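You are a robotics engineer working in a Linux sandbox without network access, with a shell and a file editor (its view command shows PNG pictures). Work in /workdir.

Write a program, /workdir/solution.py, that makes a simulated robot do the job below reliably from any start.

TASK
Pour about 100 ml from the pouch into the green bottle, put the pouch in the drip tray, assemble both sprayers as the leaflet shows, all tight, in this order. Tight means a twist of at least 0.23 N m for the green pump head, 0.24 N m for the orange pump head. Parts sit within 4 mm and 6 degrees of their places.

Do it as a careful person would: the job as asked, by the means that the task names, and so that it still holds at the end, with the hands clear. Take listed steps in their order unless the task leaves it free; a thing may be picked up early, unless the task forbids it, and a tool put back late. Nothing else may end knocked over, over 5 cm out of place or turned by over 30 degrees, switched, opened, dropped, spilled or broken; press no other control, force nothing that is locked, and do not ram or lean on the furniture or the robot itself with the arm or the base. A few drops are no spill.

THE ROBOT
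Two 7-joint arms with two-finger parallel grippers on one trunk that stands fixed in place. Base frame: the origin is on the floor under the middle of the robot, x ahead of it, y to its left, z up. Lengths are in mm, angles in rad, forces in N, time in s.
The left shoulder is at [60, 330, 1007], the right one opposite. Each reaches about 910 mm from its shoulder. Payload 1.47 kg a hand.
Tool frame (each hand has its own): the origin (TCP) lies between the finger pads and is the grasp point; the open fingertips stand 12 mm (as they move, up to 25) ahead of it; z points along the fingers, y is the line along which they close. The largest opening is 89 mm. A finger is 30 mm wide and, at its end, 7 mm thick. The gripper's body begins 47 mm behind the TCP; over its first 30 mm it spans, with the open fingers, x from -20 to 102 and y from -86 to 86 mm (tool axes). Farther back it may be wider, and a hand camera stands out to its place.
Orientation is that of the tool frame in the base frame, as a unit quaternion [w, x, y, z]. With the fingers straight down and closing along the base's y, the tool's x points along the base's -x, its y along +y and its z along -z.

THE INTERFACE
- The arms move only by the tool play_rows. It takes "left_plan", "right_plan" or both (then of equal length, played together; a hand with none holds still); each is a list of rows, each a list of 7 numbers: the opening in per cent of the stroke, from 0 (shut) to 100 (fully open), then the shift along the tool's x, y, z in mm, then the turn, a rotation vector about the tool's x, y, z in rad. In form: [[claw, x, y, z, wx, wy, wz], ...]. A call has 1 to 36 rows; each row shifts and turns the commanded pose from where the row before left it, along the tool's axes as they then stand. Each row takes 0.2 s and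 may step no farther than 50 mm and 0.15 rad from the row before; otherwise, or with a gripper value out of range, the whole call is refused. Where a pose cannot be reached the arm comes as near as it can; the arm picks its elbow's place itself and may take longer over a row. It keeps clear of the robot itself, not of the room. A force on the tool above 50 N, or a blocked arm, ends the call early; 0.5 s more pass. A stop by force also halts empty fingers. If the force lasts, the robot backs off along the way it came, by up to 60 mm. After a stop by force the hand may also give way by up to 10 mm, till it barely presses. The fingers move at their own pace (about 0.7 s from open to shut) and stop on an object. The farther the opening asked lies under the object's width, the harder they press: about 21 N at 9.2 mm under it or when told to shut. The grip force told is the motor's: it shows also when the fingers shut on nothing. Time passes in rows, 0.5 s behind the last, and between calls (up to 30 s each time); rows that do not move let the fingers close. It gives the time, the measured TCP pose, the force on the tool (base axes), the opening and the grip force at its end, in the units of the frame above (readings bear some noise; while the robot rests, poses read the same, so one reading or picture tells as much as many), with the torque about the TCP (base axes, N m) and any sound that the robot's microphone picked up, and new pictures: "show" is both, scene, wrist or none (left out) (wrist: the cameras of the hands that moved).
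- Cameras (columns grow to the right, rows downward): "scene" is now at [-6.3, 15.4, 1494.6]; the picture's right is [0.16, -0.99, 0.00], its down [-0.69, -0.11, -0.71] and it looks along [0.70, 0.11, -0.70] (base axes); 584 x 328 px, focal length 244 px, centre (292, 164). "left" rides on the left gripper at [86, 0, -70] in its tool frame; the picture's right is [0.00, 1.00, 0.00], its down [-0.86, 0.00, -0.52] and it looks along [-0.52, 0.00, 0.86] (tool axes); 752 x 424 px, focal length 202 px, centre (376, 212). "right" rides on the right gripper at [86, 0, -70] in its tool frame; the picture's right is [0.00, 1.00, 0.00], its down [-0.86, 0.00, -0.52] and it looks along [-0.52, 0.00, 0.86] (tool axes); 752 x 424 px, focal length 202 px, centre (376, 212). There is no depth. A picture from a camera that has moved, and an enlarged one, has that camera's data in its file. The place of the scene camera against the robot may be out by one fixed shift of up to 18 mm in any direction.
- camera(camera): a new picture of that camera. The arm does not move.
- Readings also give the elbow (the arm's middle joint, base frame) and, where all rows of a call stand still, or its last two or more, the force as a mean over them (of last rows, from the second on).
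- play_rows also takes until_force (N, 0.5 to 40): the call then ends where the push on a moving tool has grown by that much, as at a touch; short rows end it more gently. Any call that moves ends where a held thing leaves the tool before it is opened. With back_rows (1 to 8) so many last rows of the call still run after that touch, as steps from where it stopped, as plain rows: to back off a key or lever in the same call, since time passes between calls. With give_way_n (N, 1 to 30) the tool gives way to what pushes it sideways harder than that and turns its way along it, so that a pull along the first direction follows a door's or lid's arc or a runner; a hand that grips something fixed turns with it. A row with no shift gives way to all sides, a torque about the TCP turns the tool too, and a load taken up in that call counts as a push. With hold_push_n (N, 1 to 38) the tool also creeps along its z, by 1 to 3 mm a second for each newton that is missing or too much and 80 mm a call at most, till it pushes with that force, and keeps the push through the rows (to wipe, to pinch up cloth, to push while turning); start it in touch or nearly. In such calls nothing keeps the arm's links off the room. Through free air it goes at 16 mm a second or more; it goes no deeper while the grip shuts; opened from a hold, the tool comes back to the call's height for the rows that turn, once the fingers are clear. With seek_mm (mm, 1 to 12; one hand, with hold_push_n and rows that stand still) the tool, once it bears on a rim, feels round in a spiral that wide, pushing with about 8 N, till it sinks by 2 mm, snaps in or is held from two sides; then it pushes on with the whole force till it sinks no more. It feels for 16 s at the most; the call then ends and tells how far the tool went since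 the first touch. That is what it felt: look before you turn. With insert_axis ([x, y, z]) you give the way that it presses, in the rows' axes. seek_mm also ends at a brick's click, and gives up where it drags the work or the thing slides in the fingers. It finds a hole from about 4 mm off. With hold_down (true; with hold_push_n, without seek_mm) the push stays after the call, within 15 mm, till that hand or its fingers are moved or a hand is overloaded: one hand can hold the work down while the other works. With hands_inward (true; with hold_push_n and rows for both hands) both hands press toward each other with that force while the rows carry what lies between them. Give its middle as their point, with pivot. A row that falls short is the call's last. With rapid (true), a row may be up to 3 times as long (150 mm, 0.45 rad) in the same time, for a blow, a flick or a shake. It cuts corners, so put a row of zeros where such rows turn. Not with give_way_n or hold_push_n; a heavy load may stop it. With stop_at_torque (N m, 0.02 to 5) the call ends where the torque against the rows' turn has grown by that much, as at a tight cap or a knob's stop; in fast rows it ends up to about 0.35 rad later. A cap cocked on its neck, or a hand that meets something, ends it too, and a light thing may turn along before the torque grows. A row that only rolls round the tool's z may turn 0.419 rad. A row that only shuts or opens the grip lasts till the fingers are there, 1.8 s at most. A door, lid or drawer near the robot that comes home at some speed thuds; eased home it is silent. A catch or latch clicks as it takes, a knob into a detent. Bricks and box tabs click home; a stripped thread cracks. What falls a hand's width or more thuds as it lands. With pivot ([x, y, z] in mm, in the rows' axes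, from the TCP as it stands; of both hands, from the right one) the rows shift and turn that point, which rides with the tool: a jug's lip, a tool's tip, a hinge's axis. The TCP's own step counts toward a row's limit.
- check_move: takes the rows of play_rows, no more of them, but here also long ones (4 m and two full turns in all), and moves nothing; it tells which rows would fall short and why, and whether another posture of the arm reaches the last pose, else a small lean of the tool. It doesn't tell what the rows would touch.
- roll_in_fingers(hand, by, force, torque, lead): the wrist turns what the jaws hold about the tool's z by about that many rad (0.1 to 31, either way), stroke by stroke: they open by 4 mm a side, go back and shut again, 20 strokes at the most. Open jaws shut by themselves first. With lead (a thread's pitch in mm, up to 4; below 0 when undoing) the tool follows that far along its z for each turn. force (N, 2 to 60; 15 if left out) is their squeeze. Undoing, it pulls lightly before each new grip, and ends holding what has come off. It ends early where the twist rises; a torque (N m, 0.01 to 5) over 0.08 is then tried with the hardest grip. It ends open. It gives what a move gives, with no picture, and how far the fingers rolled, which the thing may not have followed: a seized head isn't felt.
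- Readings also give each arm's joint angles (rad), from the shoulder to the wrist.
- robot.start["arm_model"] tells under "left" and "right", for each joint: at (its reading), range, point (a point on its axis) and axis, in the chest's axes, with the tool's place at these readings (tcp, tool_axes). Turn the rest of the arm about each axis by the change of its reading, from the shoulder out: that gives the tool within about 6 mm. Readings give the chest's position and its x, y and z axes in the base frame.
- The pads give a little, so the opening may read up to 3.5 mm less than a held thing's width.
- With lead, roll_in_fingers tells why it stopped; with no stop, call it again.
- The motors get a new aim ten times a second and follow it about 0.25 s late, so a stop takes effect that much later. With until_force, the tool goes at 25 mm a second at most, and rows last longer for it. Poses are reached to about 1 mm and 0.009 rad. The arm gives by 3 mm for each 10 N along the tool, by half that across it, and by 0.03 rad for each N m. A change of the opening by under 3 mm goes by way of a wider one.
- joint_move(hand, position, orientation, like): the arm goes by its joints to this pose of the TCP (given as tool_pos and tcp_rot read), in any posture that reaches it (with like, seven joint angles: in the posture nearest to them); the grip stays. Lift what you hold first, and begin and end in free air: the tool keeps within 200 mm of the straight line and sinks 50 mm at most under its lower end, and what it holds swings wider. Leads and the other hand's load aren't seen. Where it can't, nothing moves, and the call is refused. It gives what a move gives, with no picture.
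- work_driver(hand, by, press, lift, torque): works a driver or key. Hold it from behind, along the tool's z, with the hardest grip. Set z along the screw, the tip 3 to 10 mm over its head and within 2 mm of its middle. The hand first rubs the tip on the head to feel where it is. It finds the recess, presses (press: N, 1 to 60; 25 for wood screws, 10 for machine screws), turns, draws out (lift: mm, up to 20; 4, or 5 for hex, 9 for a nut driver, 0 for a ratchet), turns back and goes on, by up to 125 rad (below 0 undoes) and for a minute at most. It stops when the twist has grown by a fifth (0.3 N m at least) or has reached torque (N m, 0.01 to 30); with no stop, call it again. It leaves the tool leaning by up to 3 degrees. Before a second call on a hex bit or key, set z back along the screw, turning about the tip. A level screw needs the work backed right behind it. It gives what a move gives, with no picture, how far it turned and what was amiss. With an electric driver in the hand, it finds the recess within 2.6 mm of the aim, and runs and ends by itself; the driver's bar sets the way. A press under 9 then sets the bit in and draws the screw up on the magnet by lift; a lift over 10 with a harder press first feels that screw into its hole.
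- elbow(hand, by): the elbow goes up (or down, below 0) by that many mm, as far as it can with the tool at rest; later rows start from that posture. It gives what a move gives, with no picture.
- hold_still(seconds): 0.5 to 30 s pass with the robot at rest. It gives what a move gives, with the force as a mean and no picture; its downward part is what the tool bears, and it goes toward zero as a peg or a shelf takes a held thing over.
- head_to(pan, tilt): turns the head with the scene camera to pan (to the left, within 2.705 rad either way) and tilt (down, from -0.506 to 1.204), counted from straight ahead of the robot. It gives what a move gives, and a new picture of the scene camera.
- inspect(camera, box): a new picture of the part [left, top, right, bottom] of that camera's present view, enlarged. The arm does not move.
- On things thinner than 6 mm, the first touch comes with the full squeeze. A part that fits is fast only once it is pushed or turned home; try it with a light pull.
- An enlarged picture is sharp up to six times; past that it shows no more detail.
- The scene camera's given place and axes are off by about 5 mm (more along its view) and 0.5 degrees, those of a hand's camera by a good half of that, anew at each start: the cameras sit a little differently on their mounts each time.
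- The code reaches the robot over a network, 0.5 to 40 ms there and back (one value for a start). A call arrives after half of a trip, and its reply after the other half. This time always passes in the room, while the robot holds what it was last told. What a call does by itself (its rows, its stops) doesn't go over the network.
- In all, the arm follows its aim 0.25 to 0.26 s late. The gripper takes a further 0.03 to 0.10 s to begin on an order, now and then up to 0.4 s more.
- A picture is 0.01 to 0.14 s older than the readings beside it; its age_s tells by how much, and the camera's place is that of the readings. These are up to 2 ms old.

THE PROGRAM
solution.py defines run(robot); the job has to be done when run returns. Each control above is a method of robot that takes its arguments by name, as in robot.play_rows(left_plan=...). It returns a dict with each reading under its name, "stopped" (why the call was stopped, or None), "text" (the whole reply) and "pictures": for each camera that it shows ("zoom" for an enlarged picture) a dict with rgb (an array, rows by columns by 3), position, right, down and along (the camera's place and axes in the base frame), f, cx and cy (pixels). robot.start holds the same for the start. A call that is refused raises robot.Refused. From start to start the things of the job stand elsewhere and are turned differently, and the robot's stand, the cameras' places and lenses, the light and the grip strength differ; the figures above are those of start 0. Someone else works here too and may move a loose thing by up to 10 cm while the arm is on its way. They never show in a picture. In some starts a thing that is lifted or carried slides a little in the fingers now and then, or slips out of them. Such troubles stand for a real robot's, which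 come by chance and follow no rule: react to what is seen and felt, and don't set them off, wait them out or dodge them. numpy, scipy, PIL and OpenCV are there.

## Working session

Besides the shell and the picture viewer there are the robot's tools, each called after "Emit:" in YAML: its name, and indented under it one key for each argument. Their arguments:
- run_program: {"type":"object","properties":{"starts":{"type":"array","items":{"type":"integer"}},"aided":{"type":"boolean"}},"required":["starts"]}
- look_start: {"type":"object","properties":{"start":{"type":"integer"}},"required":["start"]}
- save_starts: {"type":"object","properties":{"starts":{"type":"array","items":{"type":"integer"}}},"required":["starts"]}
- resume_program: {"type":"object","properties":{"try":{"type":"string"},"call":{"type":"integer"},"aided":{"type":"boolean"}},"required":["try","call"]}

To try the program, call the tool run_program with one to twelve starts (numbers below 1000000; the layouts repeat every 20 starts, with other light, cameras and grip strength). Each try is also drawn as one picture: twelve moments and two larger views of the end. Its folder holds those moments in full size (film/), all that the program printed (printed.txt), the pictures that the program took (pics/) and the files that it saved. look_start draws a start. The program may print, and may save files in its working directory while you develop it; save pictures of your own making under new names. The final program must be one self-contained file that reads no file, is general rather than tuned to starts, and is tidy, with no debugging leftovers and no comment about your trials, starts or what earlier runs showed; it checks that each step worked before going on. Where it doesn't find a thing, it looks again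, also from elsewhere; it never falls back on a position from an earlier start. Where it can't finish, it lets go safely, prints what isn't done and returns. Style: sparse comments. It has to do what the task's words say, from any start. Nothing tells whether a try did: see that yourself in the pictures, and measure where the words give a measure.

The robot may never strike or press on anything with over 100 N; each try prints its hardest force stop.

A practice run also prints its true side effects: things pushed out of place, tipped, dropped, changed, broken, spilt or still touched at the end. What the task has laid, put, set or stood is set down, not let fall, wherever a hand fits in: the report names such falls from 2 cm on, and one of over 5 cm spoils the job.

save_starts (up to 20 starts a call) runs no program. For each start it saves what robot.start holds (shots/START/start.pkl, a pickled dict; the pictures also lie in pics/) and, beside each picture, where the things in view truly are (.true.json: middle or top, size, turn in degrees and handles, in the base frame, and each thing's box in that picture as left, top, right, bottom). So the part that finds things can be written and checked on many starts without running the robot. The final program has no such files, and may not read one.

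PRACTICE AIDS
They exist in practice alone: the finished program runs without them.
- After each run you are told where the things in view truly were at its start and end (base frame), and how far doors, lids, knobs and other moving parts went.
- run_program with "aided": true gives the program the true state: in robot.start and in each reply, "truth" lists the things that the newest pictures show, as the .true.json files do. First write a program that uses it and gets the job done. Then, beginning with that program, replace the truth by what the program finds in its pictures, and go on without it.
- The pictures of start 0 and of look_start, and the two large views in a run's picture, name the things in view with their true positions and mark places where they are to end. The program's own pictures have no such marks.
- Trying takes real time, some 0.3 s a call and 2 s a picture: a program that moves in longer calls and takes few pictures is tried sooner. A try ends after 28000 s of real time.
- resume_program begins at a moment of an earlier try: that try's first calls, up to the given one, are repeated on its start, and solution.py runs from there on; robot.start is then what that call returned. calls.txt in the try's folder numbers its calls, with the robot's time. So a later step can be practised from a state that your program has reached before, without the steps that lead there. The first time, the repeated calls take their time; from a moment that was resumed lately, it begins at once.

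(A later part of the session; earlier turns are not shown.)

```bash
cd /workdir; ls; ls dev dev/src; cat dev/src/10_geom.py
```

```text
dev
last.sh
pics
runs
shots
solution.py
start0
tmp
truth_all.py
dev:
base0.py
e1.py
e2.py
e3.py
e4.py
e5.py
e6.py
e7.py
e8.py
kin0.py
log.txt
mont.py
ortho.py
src
t1.py
t2.py

dev/src:
10_geom.py
40_kin.py
"""Fill the green bottle from the pouch, stow the pouch and assemble both sprayers.

Poses are 4x4 matrices in the base frame; lengths are in mm.
"""
import itertools
import time

import cv2
import numpy as np
from scipy import ndimage
from scipy.spatial.transform import Rotation

X, Y, Z = np.eye(3)
rad = np.radians


class Trouble(Exception):
    """A step did not work out."""


# ---------------------------------------------------------------- geometry

def norm(v):
    return np.sqrt(np.sum(np.square(v), axis=-1))


def unit(v):
    return v / np.maximum(norm(v), 1e-9)[..., None]


def dot(a, b):
    return np.sum(a * b, axis=-1)


def wrap(angle):
    return (angle + np.pi) % (2 * np.pi) - np.pi


def heading(angle):
    return np.stack([np.cos(angle), np.sin(angle), np.zeros_like(angle)], -1)


def bearing(v):
    return np.arctan2(v[..., 1], v[..., 0])


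def rot(v):
    v = np.array(v, float)
    return Rotation.from_rotvec(v.reshape(-1, 3)).as_matrix().reshape(v.shape + (3,))


def rotvec(R):
    return Rotation.from_matrix(np.array(R).reshape(-1, 3, 3)).as_rotvec().reshape(R.shape[:-1])


def pose(p=(0, 0, 0), R=np.eye(3)):
    p = np.asarray(p, float)
    T = np.zeros(np.broadcast_shapes(p.shape[:-1], R.shape[:-2]) + (4, 4))
    T[..., :3, :3], T[..., :3, 3], T[..., 3, 3] = R, p, 1
    return T


def turn(v):
    return pose(R=rot(v))


def upright(p, yaw):
    return pose(p, rot(np.multiply.outer(yaw, Z)))


def axes(z, x):
    """Rotation with the given z axis and its x axis as near to x as can be."""
    z = unit(z)
    x = unit(x - z * dot(x, z)[..., None])
    return np.stack(np.broadcast_arrays(x, np.cross(z, x), z), -1)


def inv(T):
    return np.linalg.inv(T)


def at(T):
    return T[..., :3, 3]


def apply(T, points):
    points = np.asarray(points, float)
    origin = at(T) if points.ndim == 1 else at(T)[..., None, :]
    return points @ np.swapaxes(T[..., :3, :3], -1, -2) + origin


def shifted(T, v):
    return pose(at(T) + v, T[..., :3, :3])


def backed(T, distance):
    return shifted(T, -distance * T[..., :3, 2])


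def about(point, v):
    """The turn by rotation vector v about a point."""
    return pose(point) @ turn(v) @ pose(-point)


def twist(A, B):
    """Rotation vector, in the base frame, that turns A into B."""
    return rotvec(B[..., :3, :3] @ np.swapaxes(A[..., :3, :3], -1, -2))


def lean(T):
    return np.arccos(np.clip(T[..., 2, 2], -1, 1))


def between(keys, step, angle):
    """Poses along straight legs through the key poses (axis -3), the first one included."""
    out = [keys[..., 0, :, :]]
    for k in range(1, keys.shape[-3]):
        A, B = keys[..., k - 1, :, :], keys[..., k, :, :]
        d, w = at(B) - at(A), twist(A, B)
        n = int(np.ceil(max(norm(d).max() / step, norm(w).max() / angle, 1)))
        out += [pose(at(A) + d * i / n, rot(w * i / n) @ A[..., :3, :3]) for i in range(1, n + 1)]
    return np.stack(out, -3)


def legs(*keys):
    return np.stack(np.broadcast_arrays(*keys), -3)


class Solid:
    """A box whose upright edges are grown by a radius; with no width it is a cylinder."""

    def __init__(self, T, half, radius=0.0):
        self.T, self.half, self.radius = T, np.array(half, float), radius

    def moved(self, T, pad=0.0):
        return Solid(T @ self.T, self.half + pad * Z, self.radius + pad)

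    def extent(self):
        return np.abs(self.T[:3, :3]) @ (self.half + self.radius * (X + Y))

    def distance(self, points):
        d = np.abs((points - at(self.T)) @ self.T[:3, :3]) - self.half
        side = norm(np.maximum(d[..., :2], 0)) + np.minimum(d[..., :2].max(-1), 0) - self.radius
        outside = np.hypot(np.maximum(side, 0), np.maximum(d[..., 2], 0))
        return outside + np.minimum(np.maximum(side, d[..., 2]), 0)


def block(low, high):
    low, high = np.array(low, float), np.array(high, float)
    return Solid(pose((low + high) / 2), np.abs(high - low) / 2)


def rod(a, b, radius):
    a, b = np.array(a, float), np.array(b, float)
    side = X if abs(unit(b - a)[0]) < 0.9 else Y
    return Solid(pose((a + b) / 2, axes(b - a, side)), [0, 0, norm(b - a) / 2], radius)


ROOMY = 20.0


def clearance(centres, radii, solids):
    """Least gap, up to ROOMY, between each set of balls (axis -2) and the solids."""
    points = centres.reshape(-1, 3)
    r = np.broadcast_to(radii, centres.shape[:-1]).ravel()
    gap = np.full(len(points), ROOMY)
    x, y, z = np.ascontiguousarray(points.T)
    bottom = z - r - ROOMY
    for solid in solids:
        middle, extent = at(solid.T), solid.extent()
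        near = np.flatnonzero(bottom < middle[2] + extent[2])
        near = near[np.abs(y[near] - middle[1]) < r[near] + extent[1] + ROOMY]
        near = near[np.abs(x[near] - middle[0]) < r[near] + extent[0] + ROOMY]
        if len(near):
            gap[near] = np.minimum(gap[near], solid.distance(points[near]) - r[near])
    return gap.reshape(centres.shape[:-1]).min(-1)
```

```bash
cd /workdir; cat dev/src/40_kin.py; cat dev/base0.py; cat dev/kin0.py
```

```text
# ---------------------------------------------------------------- arm model

UPPER, FORE, WRIST = (52.5, 293.0), (77.5, 342.5), (76.0, 247.0)  # sideways offset, length
STRETCH = 640.0
STROKE = 88.9
LENS = pose([86, 0, -70], axes(np.array([-0.517, 0, 0.856]), Y))


def tip(width):
    """How far the fingertips stand ahead of the TCP at this opening."""
    return np.sqrt(55.0 ** 2 - (width / 2 - 9) ** 2) - 30


def knuckle(width):
    return 47 + 0.38 * width, -41 - 0.08 * width - 0.0024 * width ** 2


def hand_balls(width):
    """Rows of x, y, z, radius that cover the hand, in the tool frame."""
    t, y = tip(width), width / 2
    ky, kz = knuckle(width)
    half = [(x, y + 3.5, t - z, 3.5) for x in (-11.5, 0, 11.5) for z in (3.5, 11)]
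    half += [(x, y + 7, t - z, 8) for x in (-8, 8) for z in (18, 31)]
    half += [(0, y + 9, t - 45, 14), (0, (y + 9 + ky) / 2, (t - 45 + kz) / 2, 12),
             (0, ky, kz, 12), (0, ky - 15, kz - 14, 12), (0, 11, -67, 25), (0, 32, -67, 25),
             (0, 24, -95, 33), (0, 14, -128, 41), (0, 46, -160, 16)]
    middle = [(0, 0, -165, 45), (0, 0, -205, 50), (0, 0, -268, 62),
              (90, 0, -82, 23), (65, 0, -103, 14), (48, 0, -115, 14)]
    return np.vstack([half, np.array(half) * [1, -1, 1, 1], middle])


def hand_solids(width):
    t, y = tip(width), width / 2
    ky, kz = knuckle(width)
    return [block([-15, y, t - 52], [15, y + 15, t]), block([-15, -y, t - 52], [15, -y - 15, t]),
            block([-9, -ky - 7, kz - 25], [9, ky + 7, kz + 14]),
            block([-22, -51, -80], [22, 51, -47]), block([-37, -51, -175], [37, 51, -80]),
            block([72, -14, -99], [107, 14, -65]), rod([85, 0, -88], [30, 0, -128], 9),
            rod([0, 0, -175], [0, 0, -315], 48)]


def spin(a, b, angle):
    c, s = np.cos(angle)[..., None], np.sin(angle)[..., None]
    return c * a + s * b, c * b - s * a


def swing(a, b, axis):
    return np.arctan2(dot(np.cross(a, b), axis), dot(a, b))


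class Linkage:
    """Kinematics of one arm. Every method takes batches."""

    def __init__(self, model, chest):
        self.shoulder = np.array(model["point"][0]) + chest
        flip = np.sign(model["axis"][0][2])
        self.signs = np.array([flip, 1, flip, 1, flip, 1, flip])
        self.low, self.high = np.array(model["range"]).T

    def forward(self, q):
        """Tool pose, and a point on and the direction of each joint's axis."""
        x, y, z, shoulder = (np.broadcast_to(v, q.shape[:-1] + (3,))
                             for v in (X, Y, Z, self.shoulder))
        directions = [z]
        x, y = spin(x, y, q[..., 0])
        z, x = spin(z, x, q[..., 1])
        directions += [y, z]
        x, y = spin(x, y, q[..., 2])
        elbow = shoulder + UPPER[0] * x + UPPER[1] * z
        z, x = spin(z, x, q[..., 3])
        directions += [y, z]
        wrist = elbow - FORE[0] * x + FORE[1] * z
        x, y = spin(x, y, q[..., 4])
        z, x = spin(z, x, q[..., 5])
        directions += [y, z]
        tcp = wrist - WRIST[0] * x + WRIST[1] * z
        x, y = spin(-x, -y, q[..., 6])
        points = np.stack([shoulder, shoulder, shoulder, elbow, wrist, wrist, tcp], -2)
        return pose(tcp, np.stack([x, y, z], -1)), points, np.stack(directions, -2)

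    def tool(self, q):
        return self.forward(q)[0]

    def balls(self, q):
        T, points, directions = self.forward(q)
        elbow, wrist = points[..., 3, :], points[..., 4, :]
        hinge, fore, side = (directions[..., i, :] for i in (3, 4, 5))
        balls = [(wrist - a * fore - b * side, r) for a, b, r in (
            (0, 0, 58), (0, 48, 56), (58, 68, 56), (115, 50, 58), (80, 0, 52), (165, 0, 58),
            (230, 0, 60), (300, 0, 66))]
        balls += [((wrist + at(backed(T, WRIST[1] + 15))) / 2, 60), (elbow, 75),
                  (elbow - 70 * hinge, 70), ((elbow + self.shoulder) / 2, 80)]
        return np.stack([c for c, _ in balls], -2), np.array([r for _, r in balls], float)

    def solids(self, q):
        _, points, directions = self.forward(q)
        elbow, wrist = points[3:5]
        hinge, fore, side = directions[3:6]
        return [rod(wrist + 35 * side, wrist - 95 * side, 50), rod(wrist, wrist - 370 * fore, 55),
                rod(wrist - 65 * side, wrist - 65 * side - 150 * fore, 48),
                rod(elbow + 55 * hinge, elbow - 120 * hinge, 70), rod(self.shoulder, elbow, 80)]

    def slack(self, T):
        """How much farther the arm could stretch at this tool pose."""
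        d = at(backed(T, WRIST[1])) - self.shoulder
        along = dot(d, T[..., :3, 2])
        across = np.sqrt(np.maximum(dot(d, d) - along ** 2, 0))
        return STRETCH - np.hypot(along, across - WRIST[0])

    def postures(self, T, count=3):
        """The most comfortable distinct joint vectors for each pose, and their costs."""
        T = T[:, None]
        q7 = np.tile(np.linspace(-2.9, 2.9, 49), 2)
        branch = np.repeat([1, -1], 49)
        x6, y6 = spin(-T[..., :3, 0], -T[..., :3, 1], -q7)
        d = at(backed(T, WRIST[1])) + WRIST[0] * x6 - self.shoulder
        span, d = norm(d), unit(d)
        upper, fore = np.hypot(*UPPER), np.hypot(*FORE)
        bend = np.arccos(np.clip((span ** 2 - upper ** 2 - fore ** 2) / (2 * upper * fore), -1, 1))
        q4 = bend + np.arctan2(*UPPER) + np.arctan2(*FORE)
        dip = np.arctan2(upper * np.sin(bend), fore + upper * np.cos(bend)) + np.arctan2(*FORE)
        left = unit(np.cross(Z, d))
        up = np.cross(d, left)
        a, b = dot(up, y6), dot(left, y6)
        ratio = dot(d, y6) / np.tan(dip) / np.maximum(np.hypot(a, b), 1e-9)
        swivel = wrap(np.arctan2(b, a) + branch * np.arccos(np.clip(ratio, -1, 1)))
        up, y4 = spin(up, left, swivel)
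        z5 = spin(d, up, -dip)[0]
        z3 = spin(d, up, q4 - dip)[0]
        y2 = unit(np.cross(Z, z3))
        y2 = y2 * np.sign(dot(y2, y4 + left))[..., None]
        q = np.stack([swing(Y, y2, Z), swing(Z, z3, y2), swing(y2, y4, z3), q4, swing(y4, y6, z5),
                      swing(z5, T[..., :3, 2], y6), np.broadcast_to(q7, q4.shape)], -1)
        margin = np.minimum(q - self.low, self.high - q).min(-1)
        cost = (swivel ** 2 + 0.08 * q[..., 4] ** 2 + 0.08 * q[..., 6] ** 2
                + 3 * np.maximum(0.4 - margin, 0) + np.maximum(span - STRETCH + 25, 0) / 25)
        cost[(np.abs(ratio) > 1) | (span > STRETCH) | (span < 230) | (margin < 0.1)
             | (np.abs(swivel) > 1.6) | (q[..., 5] > 2.5)] = np.inf
        rows, picks, costs = np.arange(len(q)), [], []
        for _ in range(count):
            best = cost.argmin(1)
            picks.append(q[rows, best])
            costs.append(cost[rows, best])
            cost[np.abs(q - picks[-1][:, None])[..., 4:].max(-1) < 0.45] = np.inf
        return np.stack(picks, 1), np.stack(costs, 1)

    def track(self, q, path):
        """Joint paths that follow the tool paths as the controller does, and which are sound."""
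        out, sound = [q], np.ones(len(q), bool)
        for k in range(1, path.shape[1]):
            errors = []
            for _ in range(3):
                T, points, directions = self.forward(q)
                e = np.hstack([(at(path[:, k]) - at(T)) / 300,
                               np.cross(T[:, :3, :3], path[:, k, :3, :3], axis=1).sum(2) / 2])
                J = np.concatenate([np.cross(directions, at(T)[:, None] - points) / 300,
                                    directions], -1)
                gram = np.swapaxes(J, 1, 2) @ J + 1e-4 * np.eye(6)
                q = q + np.clip((J @ np.linalg.solve(gram, e[..., None]))[..., 0], -0.5, 0.5)
                errors.append(norm(e))
            sound &= (errors[-1] < 0.004) & (np.abs(q - out[-1]).max(1) < 9 * errors[0] + 0.02)
            sound &= np.minimum(q - self.low, self.high - q).min(1) > 0.08
            out.append(q)
        return np.stack(out, 1), sound
import time, pickle, builtins
_log=open('log.txt','w')
def print(*a): builtins.print(*a,file=_log,flush=True)
import numpy as np
import cv2
from scipy.spatial.transform import Rotation as Rot

Z = np.array([0.0, 0.0, 1.0])
def unit(v):
    v = np.asarray(v, float); return v / np.linalg.norm(v)
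def rot(v): return Rot.from_rotvec(v).as_matrix()
def rotvec(R): return Rot.from_matrix(R).as_rotvec()
def rz(a): return rot([0, 0, a])
def frame(z, x):
    z = unit(z); x = unit(np.asarray(x, float) - z * np.dot(x, z))
    return np.column_stack([x, np.cross(z, x), z])
def hd(a): return np.array([np.cos(a), np.sin(a), 0.0])
D = np.radians
DOWN = np.diag([-1.0, 1.0, -1.0])
np.set_printoptions(precision=2, suppress=True, linewidth=200)

class Bot:
    def __init__(s, robot):
        s.r = robot; s.last = dict(robot.start)
        s.grip = {h: min(100, s.last[h + '_width'] / .89) if s.last[h+'_gripper_force'] < 1 else 0 for h in ('left', 'right')}
        s.truth = {}
        s.cmd={h:s.pose(h) for h in ('left','right')}
        s.note(robot.start)
    def note(s, r):
        s.last.update(r)
        n = 0
        for t in r.get('truth') or []:
            nm = t['name']
            if nm == 'dip tube':
                nm += str(n); n += 1
            s.truth[nm] = t
    def call(s, name, **k):
        r = getattr(s.r, name)(**k); s.note(r); return r
    def pose(s, h):
        w, x, y, z = s.last[h + '_tcp_rot']
        return np.array(s.last[h + '_tool_pos'], float), Rot.from_quat([x, y, z, w]).as_matrix()
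    def rows(s, p0, R0, p1, R1, g, step=40, turn=.12):
        w = rotvec(R0.T @ R1)
        n = int(max(1, np.ceil(np.linalg.norm(p1 - p0) / step), np.ceil(np.linalg.norm(w) / turn)))
        out = []
        for i in range(n):
            R = R0 @ rot(w * i / n)
            out.append([float(g), *(R.T @ (p1 - p0) / n).tolist(), *(w / n).tolist()])
        return out
    def move(s, h, p=None, R=None, g=None, step=40, turn=.12, v=False, still=0, **k):
        p0, R0 = s.cmd[h]
        p = p0 if p is None else np.asarray(p, float); R = R0 if R is None else R
        if g is not None: s.grip[h] = g
        rows = s.rows(p0, R0, p, R, s.grip[h], step, turn) + [[float(s.grip[h]), 0, 0, 0, 0, 0, 0]] * still
        for i in range(0, len(rows), 36):
            r = s.call('play_rows', **{h + '_plan': rows[i:i + 36]}, **k)
            if r['stopped']: break
        p1, R1 = s.pose(h)
        s.cmd[h]=(p1,R1) if r['stopped'] or 'out of reach' in r['text'] or 'hold_push_n' in k else (p,R)
        print(f"t={r['t']:.1f} move {h} to {p} err {p1-p} {np.degrees(rotvec(R1@R.T))} F {r[h+'_force']} T {r[h+'_torque']} w {r[h+'_width']} gf {r[h+'_gripper_force']} {s.extra(r)}")
        if v: print(r['text'])
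        return r
    def extra(s, r):
        return [l for l in r['text'].split('\n') if not l.startswith(('t:', 'left_', 'right_', 'chest', 'head pan','left joints allow','right joints allow'))]
    def setgrip(s, h, g, n=1):
        s.grip[h] = g
        r = s.call('play_rows', **{h + '_plan': [[float(g), 0, 0, 0, 0, 0, 0]] * n})
        print(f"t={r['t']:.1f} grip {h} {g} F {r[h+'_force']} T {r[h+'_torque']} w {r[h+'_width']} gf {r[h+'_gripper_force']} {s.extra(r)}")
        return r
    def jmove(s, h, p, R, like=None):
        x, y, z, w = Rot.from_matrix(R).as_quat()
        k = {} if like is None else {'like': [float(a) for a in like]}
        r = s.call('joint_move', hand=h, position=[float(a) for a in p], orientation=[float(a) for a in (w, x, y, z)], **k)
        p1, R1 = s.pose(h); s.cmd[h]=(np.array(p,float),R)
        print(f"t={r['t']:.1f} jmove {h} to {np.array(p)} err {p1-p} {np.degrees(rotvec(R1@R.T))} q {r[h+'_joint angles']} {s.extra(r)}")
        return r
    def zoom(s, h, P, mag=6):
        p, R = s.pose(h)
        c = p + R @ [86, 0, -70]
        d = R.T @ (np.asarray(P, float) - c)
        al = np.dot(d, [-.517, 0, .856])
        u = 376 + 202.2 * d[1] / al; v = 212 + 202.2 * np.dot(d, [-.856, 0, -.517]) / al
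        w, hh = 376 / mag, 212 / mag
        u = np.clip(u, w, 752 - w); v = np.clip(v, hh, 424 - hh)
        r = s.call('inspect', camera=h, box=[float(u - w), float(v - hh), float(u + w), float(v + hh)])
        return r['pictures']['zoom']
    def szoom(b,P,mag=6):
        if not hasattr(b,'scene'): b.scene=b.call('camera',camera='scene')['pictures']['scene']
        c=b.scene
        d=np.asarray(P)-c['position']; u=c['cx']+c['f']*d@c['right']/(d@c['along']); v=c['cy']+c['f']*d@c['down']/(d@c['along'])
        w,h=292/mag,164/mag
        u=np.clip(u,w,584-w); v=np.clip(v,h,328-h)
        return b.call('inspect',camera='scene',box=[float(x) for x in (u-w,v-h,u+w,v+h)])['pictures']['zoom']
    def show(s,*ns):
        for n in ns: print('   ',n,{k:v for k,v in s.truth[n].items() if k not in('name','size')})
    def fine(s,h,p,R,**k):
        s.move(h,p,R,still=2,**k)
    def weigh(s,T=3):
        r=s.call('hold_still',seconds=T); print('mean',r['left_mean force'],r['right_mean force'],r['left_torque'],r['right_torque'],s.extra(r)); return r
    def T(s, n): return np.array(s.truth[n].get('centre', s.truth[n].get('top')), float)
    def yaw(s, n): return D(s.truth[n]['yaw'])
CAM_P = np.array([86., 0, -70]); CAM_R = np.column_stack([[0, 1, 0], [-.856, 0, -.517], [-.517, 0, .856]])
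CAM_R = Rot.from_matrix(CAM_R).as_matrix()
def campose(eye, at, up):
    al = unit(np.asarray(at, float) - eye); dn = -unit(np.asarray(up, float) - al * np.dot(up, al))
    Rc = np.column_stack([np.cross(dn, al), dn, al])
    R = Rc @ CAM_R.T
    return np.asarray(eye, float) - R @ CAM_P, R

def cross(a, b):
    return np.stack([a[..., 1] * b[..., 2] - a[..., 2] * b[..., 1],
                     a[..., 2] * b[..., 0] - a[..., 0] * b[..., 2],
                     a[..., 0] * b[..., 1] - a[..., 1] * b[..., 0]], -1)
class Kin:
    def __init__(s, start, h):
        m = start['arm_model'][h]
        c = np.array(start['chest position'])
        s.sg = 1 if h=='right' else -1
        s.q0 = np.array(m['at']); s.lo, s.hi = np.array(m['range']).T
        s.pt = np.array(m['point']) + c; s.ax = np.array([unit(a) for a in m['axis']])
        s.p0 = np.array(m['tcp']) + c; s.R0 = Rot.from_matrix(np.array(m['tool_axes']).T).as_matrix()
        s.K = np.array([np.cross(np.eye(3), a) for a in s.ax]); s.K2 = s.K @ s.K
    def fk(s, q):
        d = np.asarray(q) - s.q0
        Rs = np.eye(3) + np.sin(d)[..., None, None] * s.K + (1 - np.cos(d))[..., None, None] * s.K2
        R = np.eye(3); t = np.zeros(3); P = np.empty(d.shape+(3,)); A = np.empty_like(P)
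        for i in range(7):
            P[...,i,:] = R @ s.pt[i] + t; A[...,i,:] = R @ s.ax[i]
            R = R @ Rs[...,i,:,:]; t = P[...,i,:] - R @ s.pt[i]
        return R @ s.p0 + t, R @ s.R0, P, A
    def ik(s,q,p,R,n=3,L=300.,w=np.ones(7),lam=1e-4):
        q=np.array(q,float)
        for _ in range(n):
            p1,R1,P,A=s.fk(q)
            e=np.concatenate([(p-p1)/L,rotvec(R@np.swapaxes(R1,-1,-2))],-1)
            JT=np.concatenate([cross(A,p1[...,None,:]-P)/L,A],-1)*w[:,None]
            dq=(JT@np.linalg.solve(np.swapaxes(JT,-1,-2)@JT+lam*np.eye(6),e[...,None]))[...,0]*w
            q=np.clip(q+dq/np.maximum(1,np.abs(dq).max(-1,keepdims=True)/.3),s.lo,s.hi)
        return q,np.linalg.norm(e,axis=-1)*L
    def postures(s,p,R):
        d=p-247*R[:,2]-s.pt[0]; az=s.sg*np.arctan2(d[1],d[0])
        seeds=np.array([[az,.5,0,1.8,a,b,c] for a,b in ((0,1),(1.5,1),(-1.5,1),(0,-.6)) for c in (-2,0,2)])
        q,e=s.ik(seeds,p,R,40)
        q=q[e<.5]
        c=(np.abs(q[:,[4,6]])**2).sum(1)+4*q[:,2]**2
        return q[np.argsort(c)]
def go(b,h,p,R,g=None,i=0):
    if not hasattr(b,'K'):
        st=pickle.load(open('/workdir/shots/0/start.pkl','rb'))
        b.K={h:Kin(st,h) for h in ('left','right')}
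    Q=b.K[h].postures(np.array(p,float),R)
    if g is not None: b.setgrip(h,g)
    return b.jmove(h,np.array(p,float),R,Q[i])
def ori(az,tl,roll=0): return rz(D(az))@rot([0,-D(tl),0])@np.diag([1.,-1,-1])@rz(D(roll))
def path(b,h,poses,**k):
    p0,R0=b.cmd[h]; rows=[]
    for p,R in poses:
        rows+=b.rows(p0,R0,p,R,b.grip[h],49,.149); p0,R0=p,R
    for i in range(0,len(rows),36):
        r=b.call('play_rows',**{h+'_plan':rows[i:i+36]},**k)
        if r['stopped']: break
    b.cmd[h]=b.pose(h) if r['stopped'] or 'out of reach' in r['text'] else (p0,R0)
    print(f"t={r['t']:.1f} path err {b.pose(h)[0]-p0} F {r[h+'_force']} T {r[h+'_torque']} w {r[h+'_width']} {b.extra(r)}")
    return r
def tipz(w): return np.sqrt(55**2-(w/2-9)**2)-30
def corner(P,R,w):
    s=-np.sign(R[2,0])*min(1,abs(R[2,0])/.4)
    return np.asarray(P,float)-R@[11*s,0,tipz(w)]+Z*(15-11*abs(s))*abs(R[2,0])
```

View /workdir/start0/pics/000_scene.png

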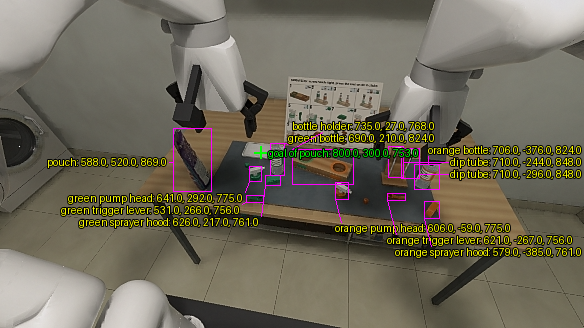

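```bash
cd /workdir; cat truth_all.py; python3 truth_all.py | head -150; ls tmp runs
```

```text
import json,glob,collections
rows=collections.defaultdict(list)
for s in range(20):
    seen={}
    for f in glob.glob(f'shots/{s}/pics/*.true.json'):
        for t in json.load(open(f))['things']:
            k=(t['name'],tuple(t.get('centre',t.get('top'))))
            seen[k]=t
    for k,t in sorted(seen.items()):
        rows[k[0]].append((s,k[1],t['size'],t['yaw'],t.get('tilt'),t.get('foot_top_z')))
for n,r in rows.items():
    print(n)
    for x in r: print('  ',*x)
bottle holder
   0 (735.0, 27.0, 768.0) [240.0, 84.0, 38.0] -106.0 0 [749.0, 787.0]
   1 (653.0, 31.0, 768.0) [240.0, 84.0, 38.0] -89.0 0 [749.0, 787.0]
   2 (681.0, -47.0, 768.0) [240.0, 84.0, 38.0] 82.0 0 [749.0, 787.0]
   3 (702.0, 33.0, 768.0) [240.0, 84.0, 38.0] -91.0 0 [749.0, 787.0]
   4 (748.0, 32.0, 768.0) [240.0, 84.0, 38.0] -173.0 0 [749.0, 787.0]
   5 (783.0, -70.0, 768.0) [240.0, 84.0, 38.0] 78.0 0 [749.0, 787.0]
   6 (689.0, -23.0, 768.0) [240.0, 84.0, 38.0] -90.0 0 [749.0, 787.0]
   7 (735.0, 113.0, 768.0) [240.0, 84.0, 38.0] -9.0 0 [749.0, 787.0]
   8 (685.0, -158.0, 768.0) [240.0, 84.0, 38.0] -1.0 0 [749.0, 787.0]
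   9 (814.0, -60.0, 768.0) [240.0, 84.0, 38.0] 94.0 0 [749.0, 787.0]
   10 (690.0, -20.0, 768.0) [240.0, 84.0, 38.0] -90.0 0 [749.0, 787.0]
   11 (731.0, -52.0, 768.0) [240.0, 84.0, 38.0] -90.0 0 [749.0, 787.0]
   12 (654.0, 2.0, 768.0) [240.0, 84.0, 38.0] 100.0 0 [749.0, 787.0]
   13 (767.0, -84.0, 768.0) [240.0, 84.0, 38.0] 71.0 0 [749.0, 787.0]
   14 (799.0, 31.0, 768.0) [240.0, 84.0, 38.0] -91.0 0 [749.0, 787.0]
   15 (718.0, 75.0, 768.0) [240.0, 84.0, 38.0] -9.0 0 [749.0, 787.0]
   16 (690.0, 30.0, 768.0) [240.0, 84.0, 38.0] -90.0 0 [749.0, 787.0]
   17 (746.0, -123.0, 768.0) [240.0, 84.0, 38.0] 31.0 0 [749.0, 787.0]
   18 (690.0, 30.0, 768.0) [240.0, 84.0, 38.0] -90.0 0 [749.0, 787.0]
   19 (690.0, 30.0, 768.0) [240.0, 84.0, 38.0] -90.0 0 [749.0, 787.0]
dip tube
   0 (710.0, -296.0, 848.0) [33.0, 33.0, 156.0] -90.0 0 [770.0, 926.0]
   0 (710.0, -244.0, 848.0) [33.0, 33.0, 156.0] -90.0 0 [770.0, 926.0]
   1 (710.0, -296.0, 848.0) [33.0, 33.0, 156.0] -90.0 0 [770.0, 926.0]
   1 (710.0, -244.0, 848.0) [33.0, 33.0, 156.0] -90.0 0 [770.0, 926.0]
   2 (711.0, -393.0, 848.0) [33.0, 33.0, 156.0] -91.0 0 [770.0, 926.0]
   2 (712.0, -341.0, 848.0) [33.0, 33.0, 156.0] -91.0 0 [770.0, 926.0]
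   3 (717.0, -293.0, 848.0) [33.0, 33.0, 156.0] -91.0 0 [770.0, 926.0]
   3 (718.0, -241.0, 848.0) [33.0, 33.0, 156.0] -91.0 0 [770.0, 926.0]
   4 (710.0, -296.0, 848.0) [33.0, 33.0, 156.0] -90.0 0 [770.0, 926.0]
   4 (710.0, -244.0, 848.0) [33.0, 33.0, 156.0] -90.0 0 [770.0, 926.0]
   5 (710.0, -396.0, 848.0) [33.0, 33.0, 156.0] -90.0 0 [770.0, 926.0]
   5 (710.0, -344.0, 848.0) [33.0, 33.0, 156.0] -90.0 0 [770.0, 926.0]
   6 (709.0, -349.0, 848.0) [33.0, 33.0, 156.0] -90.0 0 [770.0, 926.0]
   6 (709.0, -297.0, 848.0) [33.0, 33.0, 156.0] -90.0 0 [770.0, 926.0]
   7 (710.0, -196.0, 848.0) [33.0, 33.0, 156.0] -90.0 0 [770.0, 926.0]
   7 (710.0, -144.0, 848.0) [33.0, 33.0, 156.0] -90.0 0 [770.0, 926.0]
   8 (710.0, -396.0, 848.0) [33.0, 33.0, 156.0] -90.0 0 [770.0, 926.0]
   8 (710.0, -344.0, 848.0) [33.0, 33.0, 156.0] -90.0 0 [770.0, 926.0]
   9 (715.0, -298.0, 848.0) [33.0, 33.0, 156.0] -90.0 0 [770.0, 926.0]
   9 (715.0, -246.0, 848.0) [33.0, 33.0, 156.0] -90.0 0 [770.0, 926.0]
   10 (710.0, -346.0, 848.0) [33.0, 33.0, 156.0] -90.0 0 [770.0, 926.0]
   10 (710.0, -294.0, 848.0) [33.0, 33.0, 156.0] -90.0 0 [770.0, 926.0]
   11 (710.0, -396.0, 848.0) [33.0, 33.0, 156.0] -90.0 0 [770.0, 926.0]
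   11 (710.0, -344.0, 848.0) [33.0, 33.0, 156.0] -90.0 0 [770.0, 926.0]
   12 (719.0, -275.0, 848.0) [33.0, 33.0, 156.0] -88.0 0 [770.0, 926.0]
   12 (721.0, -327.0, 848.0) [33.0, 33.0, 156.0] -88.0 0 [770.0, 926.0]
   13 (710.0, -396.0, 848.0) [33.0, 33.0, 156.0] -90.0 0 [770.0, 926.0]
   13 (710.0, -344.0, 848.0) [33.0, 33.0, 156.0] -90.0 0 [770.0, 926.0]
   14 (710.0, -296.0, 848.0) [33.0, 33.0, 156.0] -90.0 0 [770.0, 926.0]
   14 (710.0, -244.0, 848.0) [33.0, 33.0, 156.0] -90.0 0 [770.0, 926.0]
   15 (760.0, -296.0, 848.0) [33.0, 33.0, 156.0] -90.0 0 [770.0, 926.0]
   15 (760.0, -244.0, 848.0) [33.0, 33.0, 156.0] -90.0 0 [770.0, 926.0]
   16 (710.0, -296.0, 848.0) [33.0, 33.0, 156.0] -90.0 0 [770.0, 926.0]
   16 (710.0, -244.0, 848.0) [33.0, 33.0, 156.0] -90.0 0 [770.0, 926.0]
   17 (710.0, -396.0, 848.0) [33.0, 33.0, 156.0] -90.0 0 [770.0, 926.0]
   17 (710.0, -344.0, 848.0) [33.0, 33.0, 156.0] -90.0 0 [770.0, 926.0]
   18 (710.0, -296.0, 848.0) [33.0, 33.0, 156.0] -90.0 0 [770.0, 926.0]
   18 (710.0, -244.0, 848.0) [33.0, 33.0, 156.0] -90.0 0 [770.0, 926.0]
   19 (710.0, -296.0, 848.0) [33.0, 33.0, 156.0] -90.0 0 [770.0, 926.0]
   19 (710.0, -244.0, 848.0) [33.0, 33.0, 156.0] -90.0 0 [770.0, 926.0]
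green bottle
   0 (690.0, 210.0, 824.0) [52.0, 52.0, 150.0] -90.0 0 [749.0, 899.0]
   1 (775.0, 120.0, 824.0) [52.0, 52.0, 150.0] -78.0 0 [749.0, 899.0]
   2 (703.0, 161.0, 824.0) [52.0, 52.0, 150.0] -116.0 0 [749.0, 899.0]
   3 (575.0, 358.0, 824.0) [52.0, 52.0, 150.0] 174.0 0 [749.0, 899.0]
   4 (621.0, 167.0, 824.0) [52.0, 52.0, 150.0] -172.0 0 [749.0, 899.0]
   5 (659.0, -16.0, 824.0) [52.0, 52.0, 150.0] -79.0 0 [749.0, 899.0]
   6 (533.0, 216.0, 824.0) [52.0, 52.0, 150.0] -116.0 0 [749.0, 899.0]
   7 (689.0, 222.0, 824.0) [52.0, 52.0, 150.0] -96.0 0 [749.0, 899.0]
   8 (730.0, -3.0, 824.0) [52.0, 52.0, 150.0] 82.0 0 [749.0, 899.0]
   9 (694.0, 208.0, 824.0) [52.0, 52.0, 150.0] -90.0 0 [749.0, 899.0]
   10 (788.0, 14.0, 824.0) [52.0, 52.0, 150.0] -4.0 0 [749.0, 899.0]
   11 (570.0, 152.0, 824.0) [52.0, 52.0, 150.0] 50.0 0 [749.0, 899.0]
   12 (797.0, 99.0, 824.0) [52.0, 52.0, 150.0] -148.0 0 [749.0, 899.0]
   13 (551.0, -113.0, 824.0) [52.0, 52.0, 150.0] -17.0 0 [749.0, 899.0]
   14 (636.0, 141.0, 824.0) [52.0, 52.0, 150.0] 5.0 0 [749.0, 899.0]
   15 (697.0, 182.0, 824.0) [52.0, 52.0, 150.0] 94.0 0 [749.0, 899.0]
   16 (576.0, 310.0, 824.0) [52.0, 52.0, 150.0] -94.0 0 [749.0, 899.0]
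   17 (576.0, 22.0, 824.0) [52.0, 52.0, 150.0] -20.0 0 [749.0, 899.0]
   18 (679.0, 223.0, 824.0) [52.0, 52.0, 150.0] 87.0 0 [749.0, 899.0]
   19 (799.0, 1.0, 824.0) [52.0, 52.0, 150.0] -5.0 0 [749.0, 899.0]
green nozzle
   0 (697.0, 347.0, 757.0) [18.0, 18.0, 17.0] -148.0 0 [749.0, 766.0]
   1 (694.0, 270.0, 757.0) [18.0, 18.0, 17.0] 97.0 0 [749.0, 766.0]
   3 (638.0, 352.0, 757.0) [18.0, 18.0, 17.0] 25.0 0 [749.0, 766.0]
   4 (574.0, 531.0, 748.0) [18.0, 18.0, 17.0] -110.0 0 [740.0, 757.0]
   5 (548.0, -63.0, 757.0) [18.0, 18.0, 17.0] 144.0 0 [749.0, 766.0]
   6 (550.0, 447.0, 748.0) [18.0, 18.0, 17.0] 26.0 180 [740.0, 757.0]
   7 (718.0, 297.0, 757.0) [18.0, 18.0, 17.0] -179.0 0 [749.0, 766.0]
   9 (666.0, 26.0, 757.0) [18.0, 18.0, 17.0] 2.0 0 [749.0, 766.0]
   11 (673.0, 257.0, 757.0) [18.0, 18.0, 17.0] -79.0 0 [749.0, 766.0]
   12 (746.0, 167.0, 757.0) [18.0, 18.0, 17.0] -6.0 0 [749.0, 766.0]
   14 (624.0, 403.0, 757.0) [18.0, 18.0, 17.0] -65.0 0 [749.0, 766.0]
   15 (654.0, 331.0, 757.0) [18.0, 18.0, 17.0] 167.0 0 [749.0, 766.0]
   17 (490.0, -34.0, 749.0) [18.0, 18.0, 17.0] -111.0 94 [736.0, 761.0]
   18 (488.0, 45.0, 748.0) [18.0, 18.0, 17.0] -63.0 180 [740.0, 757.0]
   19 (497.0, 153.0, 748.0) [18.0, 18.0, 17.0] -116.0 0 [740.0, 757.0]
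green pump head
   0 (641.0, 292.0, 775.0) [46.0, 42.0, 52.0] -62.0 0 [749.0, 801.0]
   1 (571.0, 539.0, 757.0) [46.0, 42.0, 52.0] -166.0 111 [728.0, 786.0]
   2 (588.0, 208.0, 775.0) [46.0, 42.0, 52.0] 37.0 0 [749.0, 801.0]
   3 (567.0, 208.0, 775.0) [46.0, 42.0, 52.0] 45.0 0 [749.0, 801.0]
   4 (540.0, 231.0, 775.0) [46.0, 42.0, 52.0] -103.0 0 [749.0, 801.0]
   5 (577.0, 85.0, 775.0) [46.0, 42.0, 52.0] 137.0 0 [749.0, 801.0]
   6 (504.0, -13.0, 771.0) [46.0, 42.0, 52.0] 16.0 19 [738.0, 805.0]
   7 (527.0, 301.0, 775.0) [46.0, 42.0, 52.0] -5.0 0 [749.0, 801.0]
   8 (697.0, 192.0, 775.0) [46.0, 42.0, 52.0] 95.0 0 [749.0, 801.0]
   9 (537.0, 253.0, 775.0) [46.0, 42.0, 52.0] 44.0 0 [749.0, 801.0]
   10 (605.0, -36.0, 775.0) [46.0, 42.0, 52.0] -61.0 0 [749.0, 801.0]
   11 (543.0, 73.0, 775.0) [46.0, 42.0, 52.0] -11.0 0 [749.0, 801.0]
   12 (588.0, 338.0, 775.0) [46.0, 42.0, 52.0] -38.0 0 [749.0, 801.0]
   13 (648.0, 5.0, 775.0) [46.0, 42.0, 52.0] 12.0 0 [749.0, 801.0]
   14 (528.0, 284.0, 775.0) [46.0, 42.0, 52.0] 156.0 0 [749.0, 801.0]
   15 (674.0, -41.0, 775.0) [46.0, 42.0, 52.0] -58.0 0 [749.0, 801.0]
   16 (556.0, 166.0, 775.0) [46.0, 42.0, 52.0] 93.0 0 [749.0, 801.0]
   17 (550.0, 91.0, 775.0) [46.0, 42.0, 52.0] 89.0 0 [749.0, 801.0]
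   18 (586.0, 130.0, 775.0) [46.0, 42.0, 52.0] -52.0 0 [749.0, 801.0]
   19 (637.0, 491.0, 770.0) [46.0, 42.0, 52.0] -46.0 14 [738.0, 803.0]
green sprayer hood
   0 (626.0, 217.0, 761.0) [61.0, 23.0, 25.0] -68.0 0 [749.0, 773.0]
   1 (581.0, 254.0, 761.0) [61.0, 23.0, 25.0] -105.0 0 [749.0, 773.0]
   2 (607.0, 283.0, 761.0) [61.0, 23.0, 25.0] 21.0 0 [749.0, 773.0]
   3 (514.0, 108.0, 758.0) [61.0, 23.0, 25.0] 25.0 12 [740.0, 775.0]
   4 (622.0, 305.0, 761.0) [61.0, 23.0, 25.0] 68.0 0 [749.0, 773.0]
   5 (581.0, 177.0, 761.0) [61.0, 23.0, 25.0] 37.0 0 [749.0, 773.0]
   6 (596.0, 45.0, 761.0) [61.0, 23.0, 25.0] 81.0 0 [749.0, 773.0]
   7 (614.0, 452.0, 761.0) [61.0, 23.0, 25.0] -82.0 0 [749.0, 773.0]
   8 (524.0, 356.0, 761.0) [61.0, 23.0, 25.0] -134.0 0 [749.0, 773.0]
   9 (683.0, 135.0, 761.0) [61.0, 23.0, 25.0] -100.0 0 [749.0, 773.0]
   10 (651.0, 412.0, 761.0) [61.0, 23.0, 25.0] -129.0 0 [749.0, 773.0]
   11 (690.0, 405.0, 752.0) [61.0, 23.0, 25.0] 3.0 0 [740.0, 764.0]
   12 (546.0, 478.0, 752.0) [61.0, 23.0, 25.0] 150.0 0 [740.0, 764.0]
   13 (514.0, 7.0, 760.0) [61.0, 23.0, 25.0] -23.0 15 [740.0, 780.0]
   14 (550.0, 203.0, 761.0) [61.0, 23.0, 25.0] -28.0 0 [749.0, 773.0]
   15 (661.0, 495.0, 756.0) [61.0, 23.0, 25.0] 120.0 11 [738.0, 775.0]
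   16 (612.0, 425.0, 761.0) [61.0, 23.0, 25.0] -159.0 0 [749.0, 773.0]
   17 (537.0, 364.0, 761.0) [61.0, 23.0, 25.0] 37.0 0 [749.0, 773.0]
   18 (595.0, 244.0, 761.0) [61.0, 23.0, 25.0] -59.0 0 [749.0, 773.0]
   19 (539.0, 391.0, 761.0) [61.0, 23.0, 25.0] 128.0 0 [749.0, 773.0]
green trigger lever
   0 (531.0, 266.0, 756.0) [63.0, 19.0, 14.0] 94.0 0 [749.0, 763.0]
   1 (507.0, 71.0, 747.0) [63.0, 19.0, 14.0] -95.0 0 [740.0, 754.0]
   2 (529.0, 9.0, 756.0) [63.0, 19.0, 14.0] 135.0 0 [749.0, 763.0]
   3 (813.0, 120.0, 756.0) [63.0, 19.0, 14.0] 156.0 0 [749.0, 763.0]
   4 (512.0, -184.0, 752.0) [63.0, 19.0, 14.0] 119.0 34 [732.0, 772.0]
   5 (646.0, -102.0, 756.0) [63.0, 19.0, 14.0] -117.0 0 [749.0, 763.0]
   6 (791.0, -39.0, 756.0) [63.0, 19.0, 14.0] -75.0 0 [749.0, 763.0]
   7 (500.0, -47.0, 747.0) [63.0, 19.0, 14.0] -88.0 0 [740.0, 754.0]
runs:
002_start0
003_start0
004_start1
005_start1
006_start1
007_start18
007_start6
007_start9
008_start1
009_start9
010_start19
011_start1

tmp:
a.png
b.png
m0.png
m1.png
```

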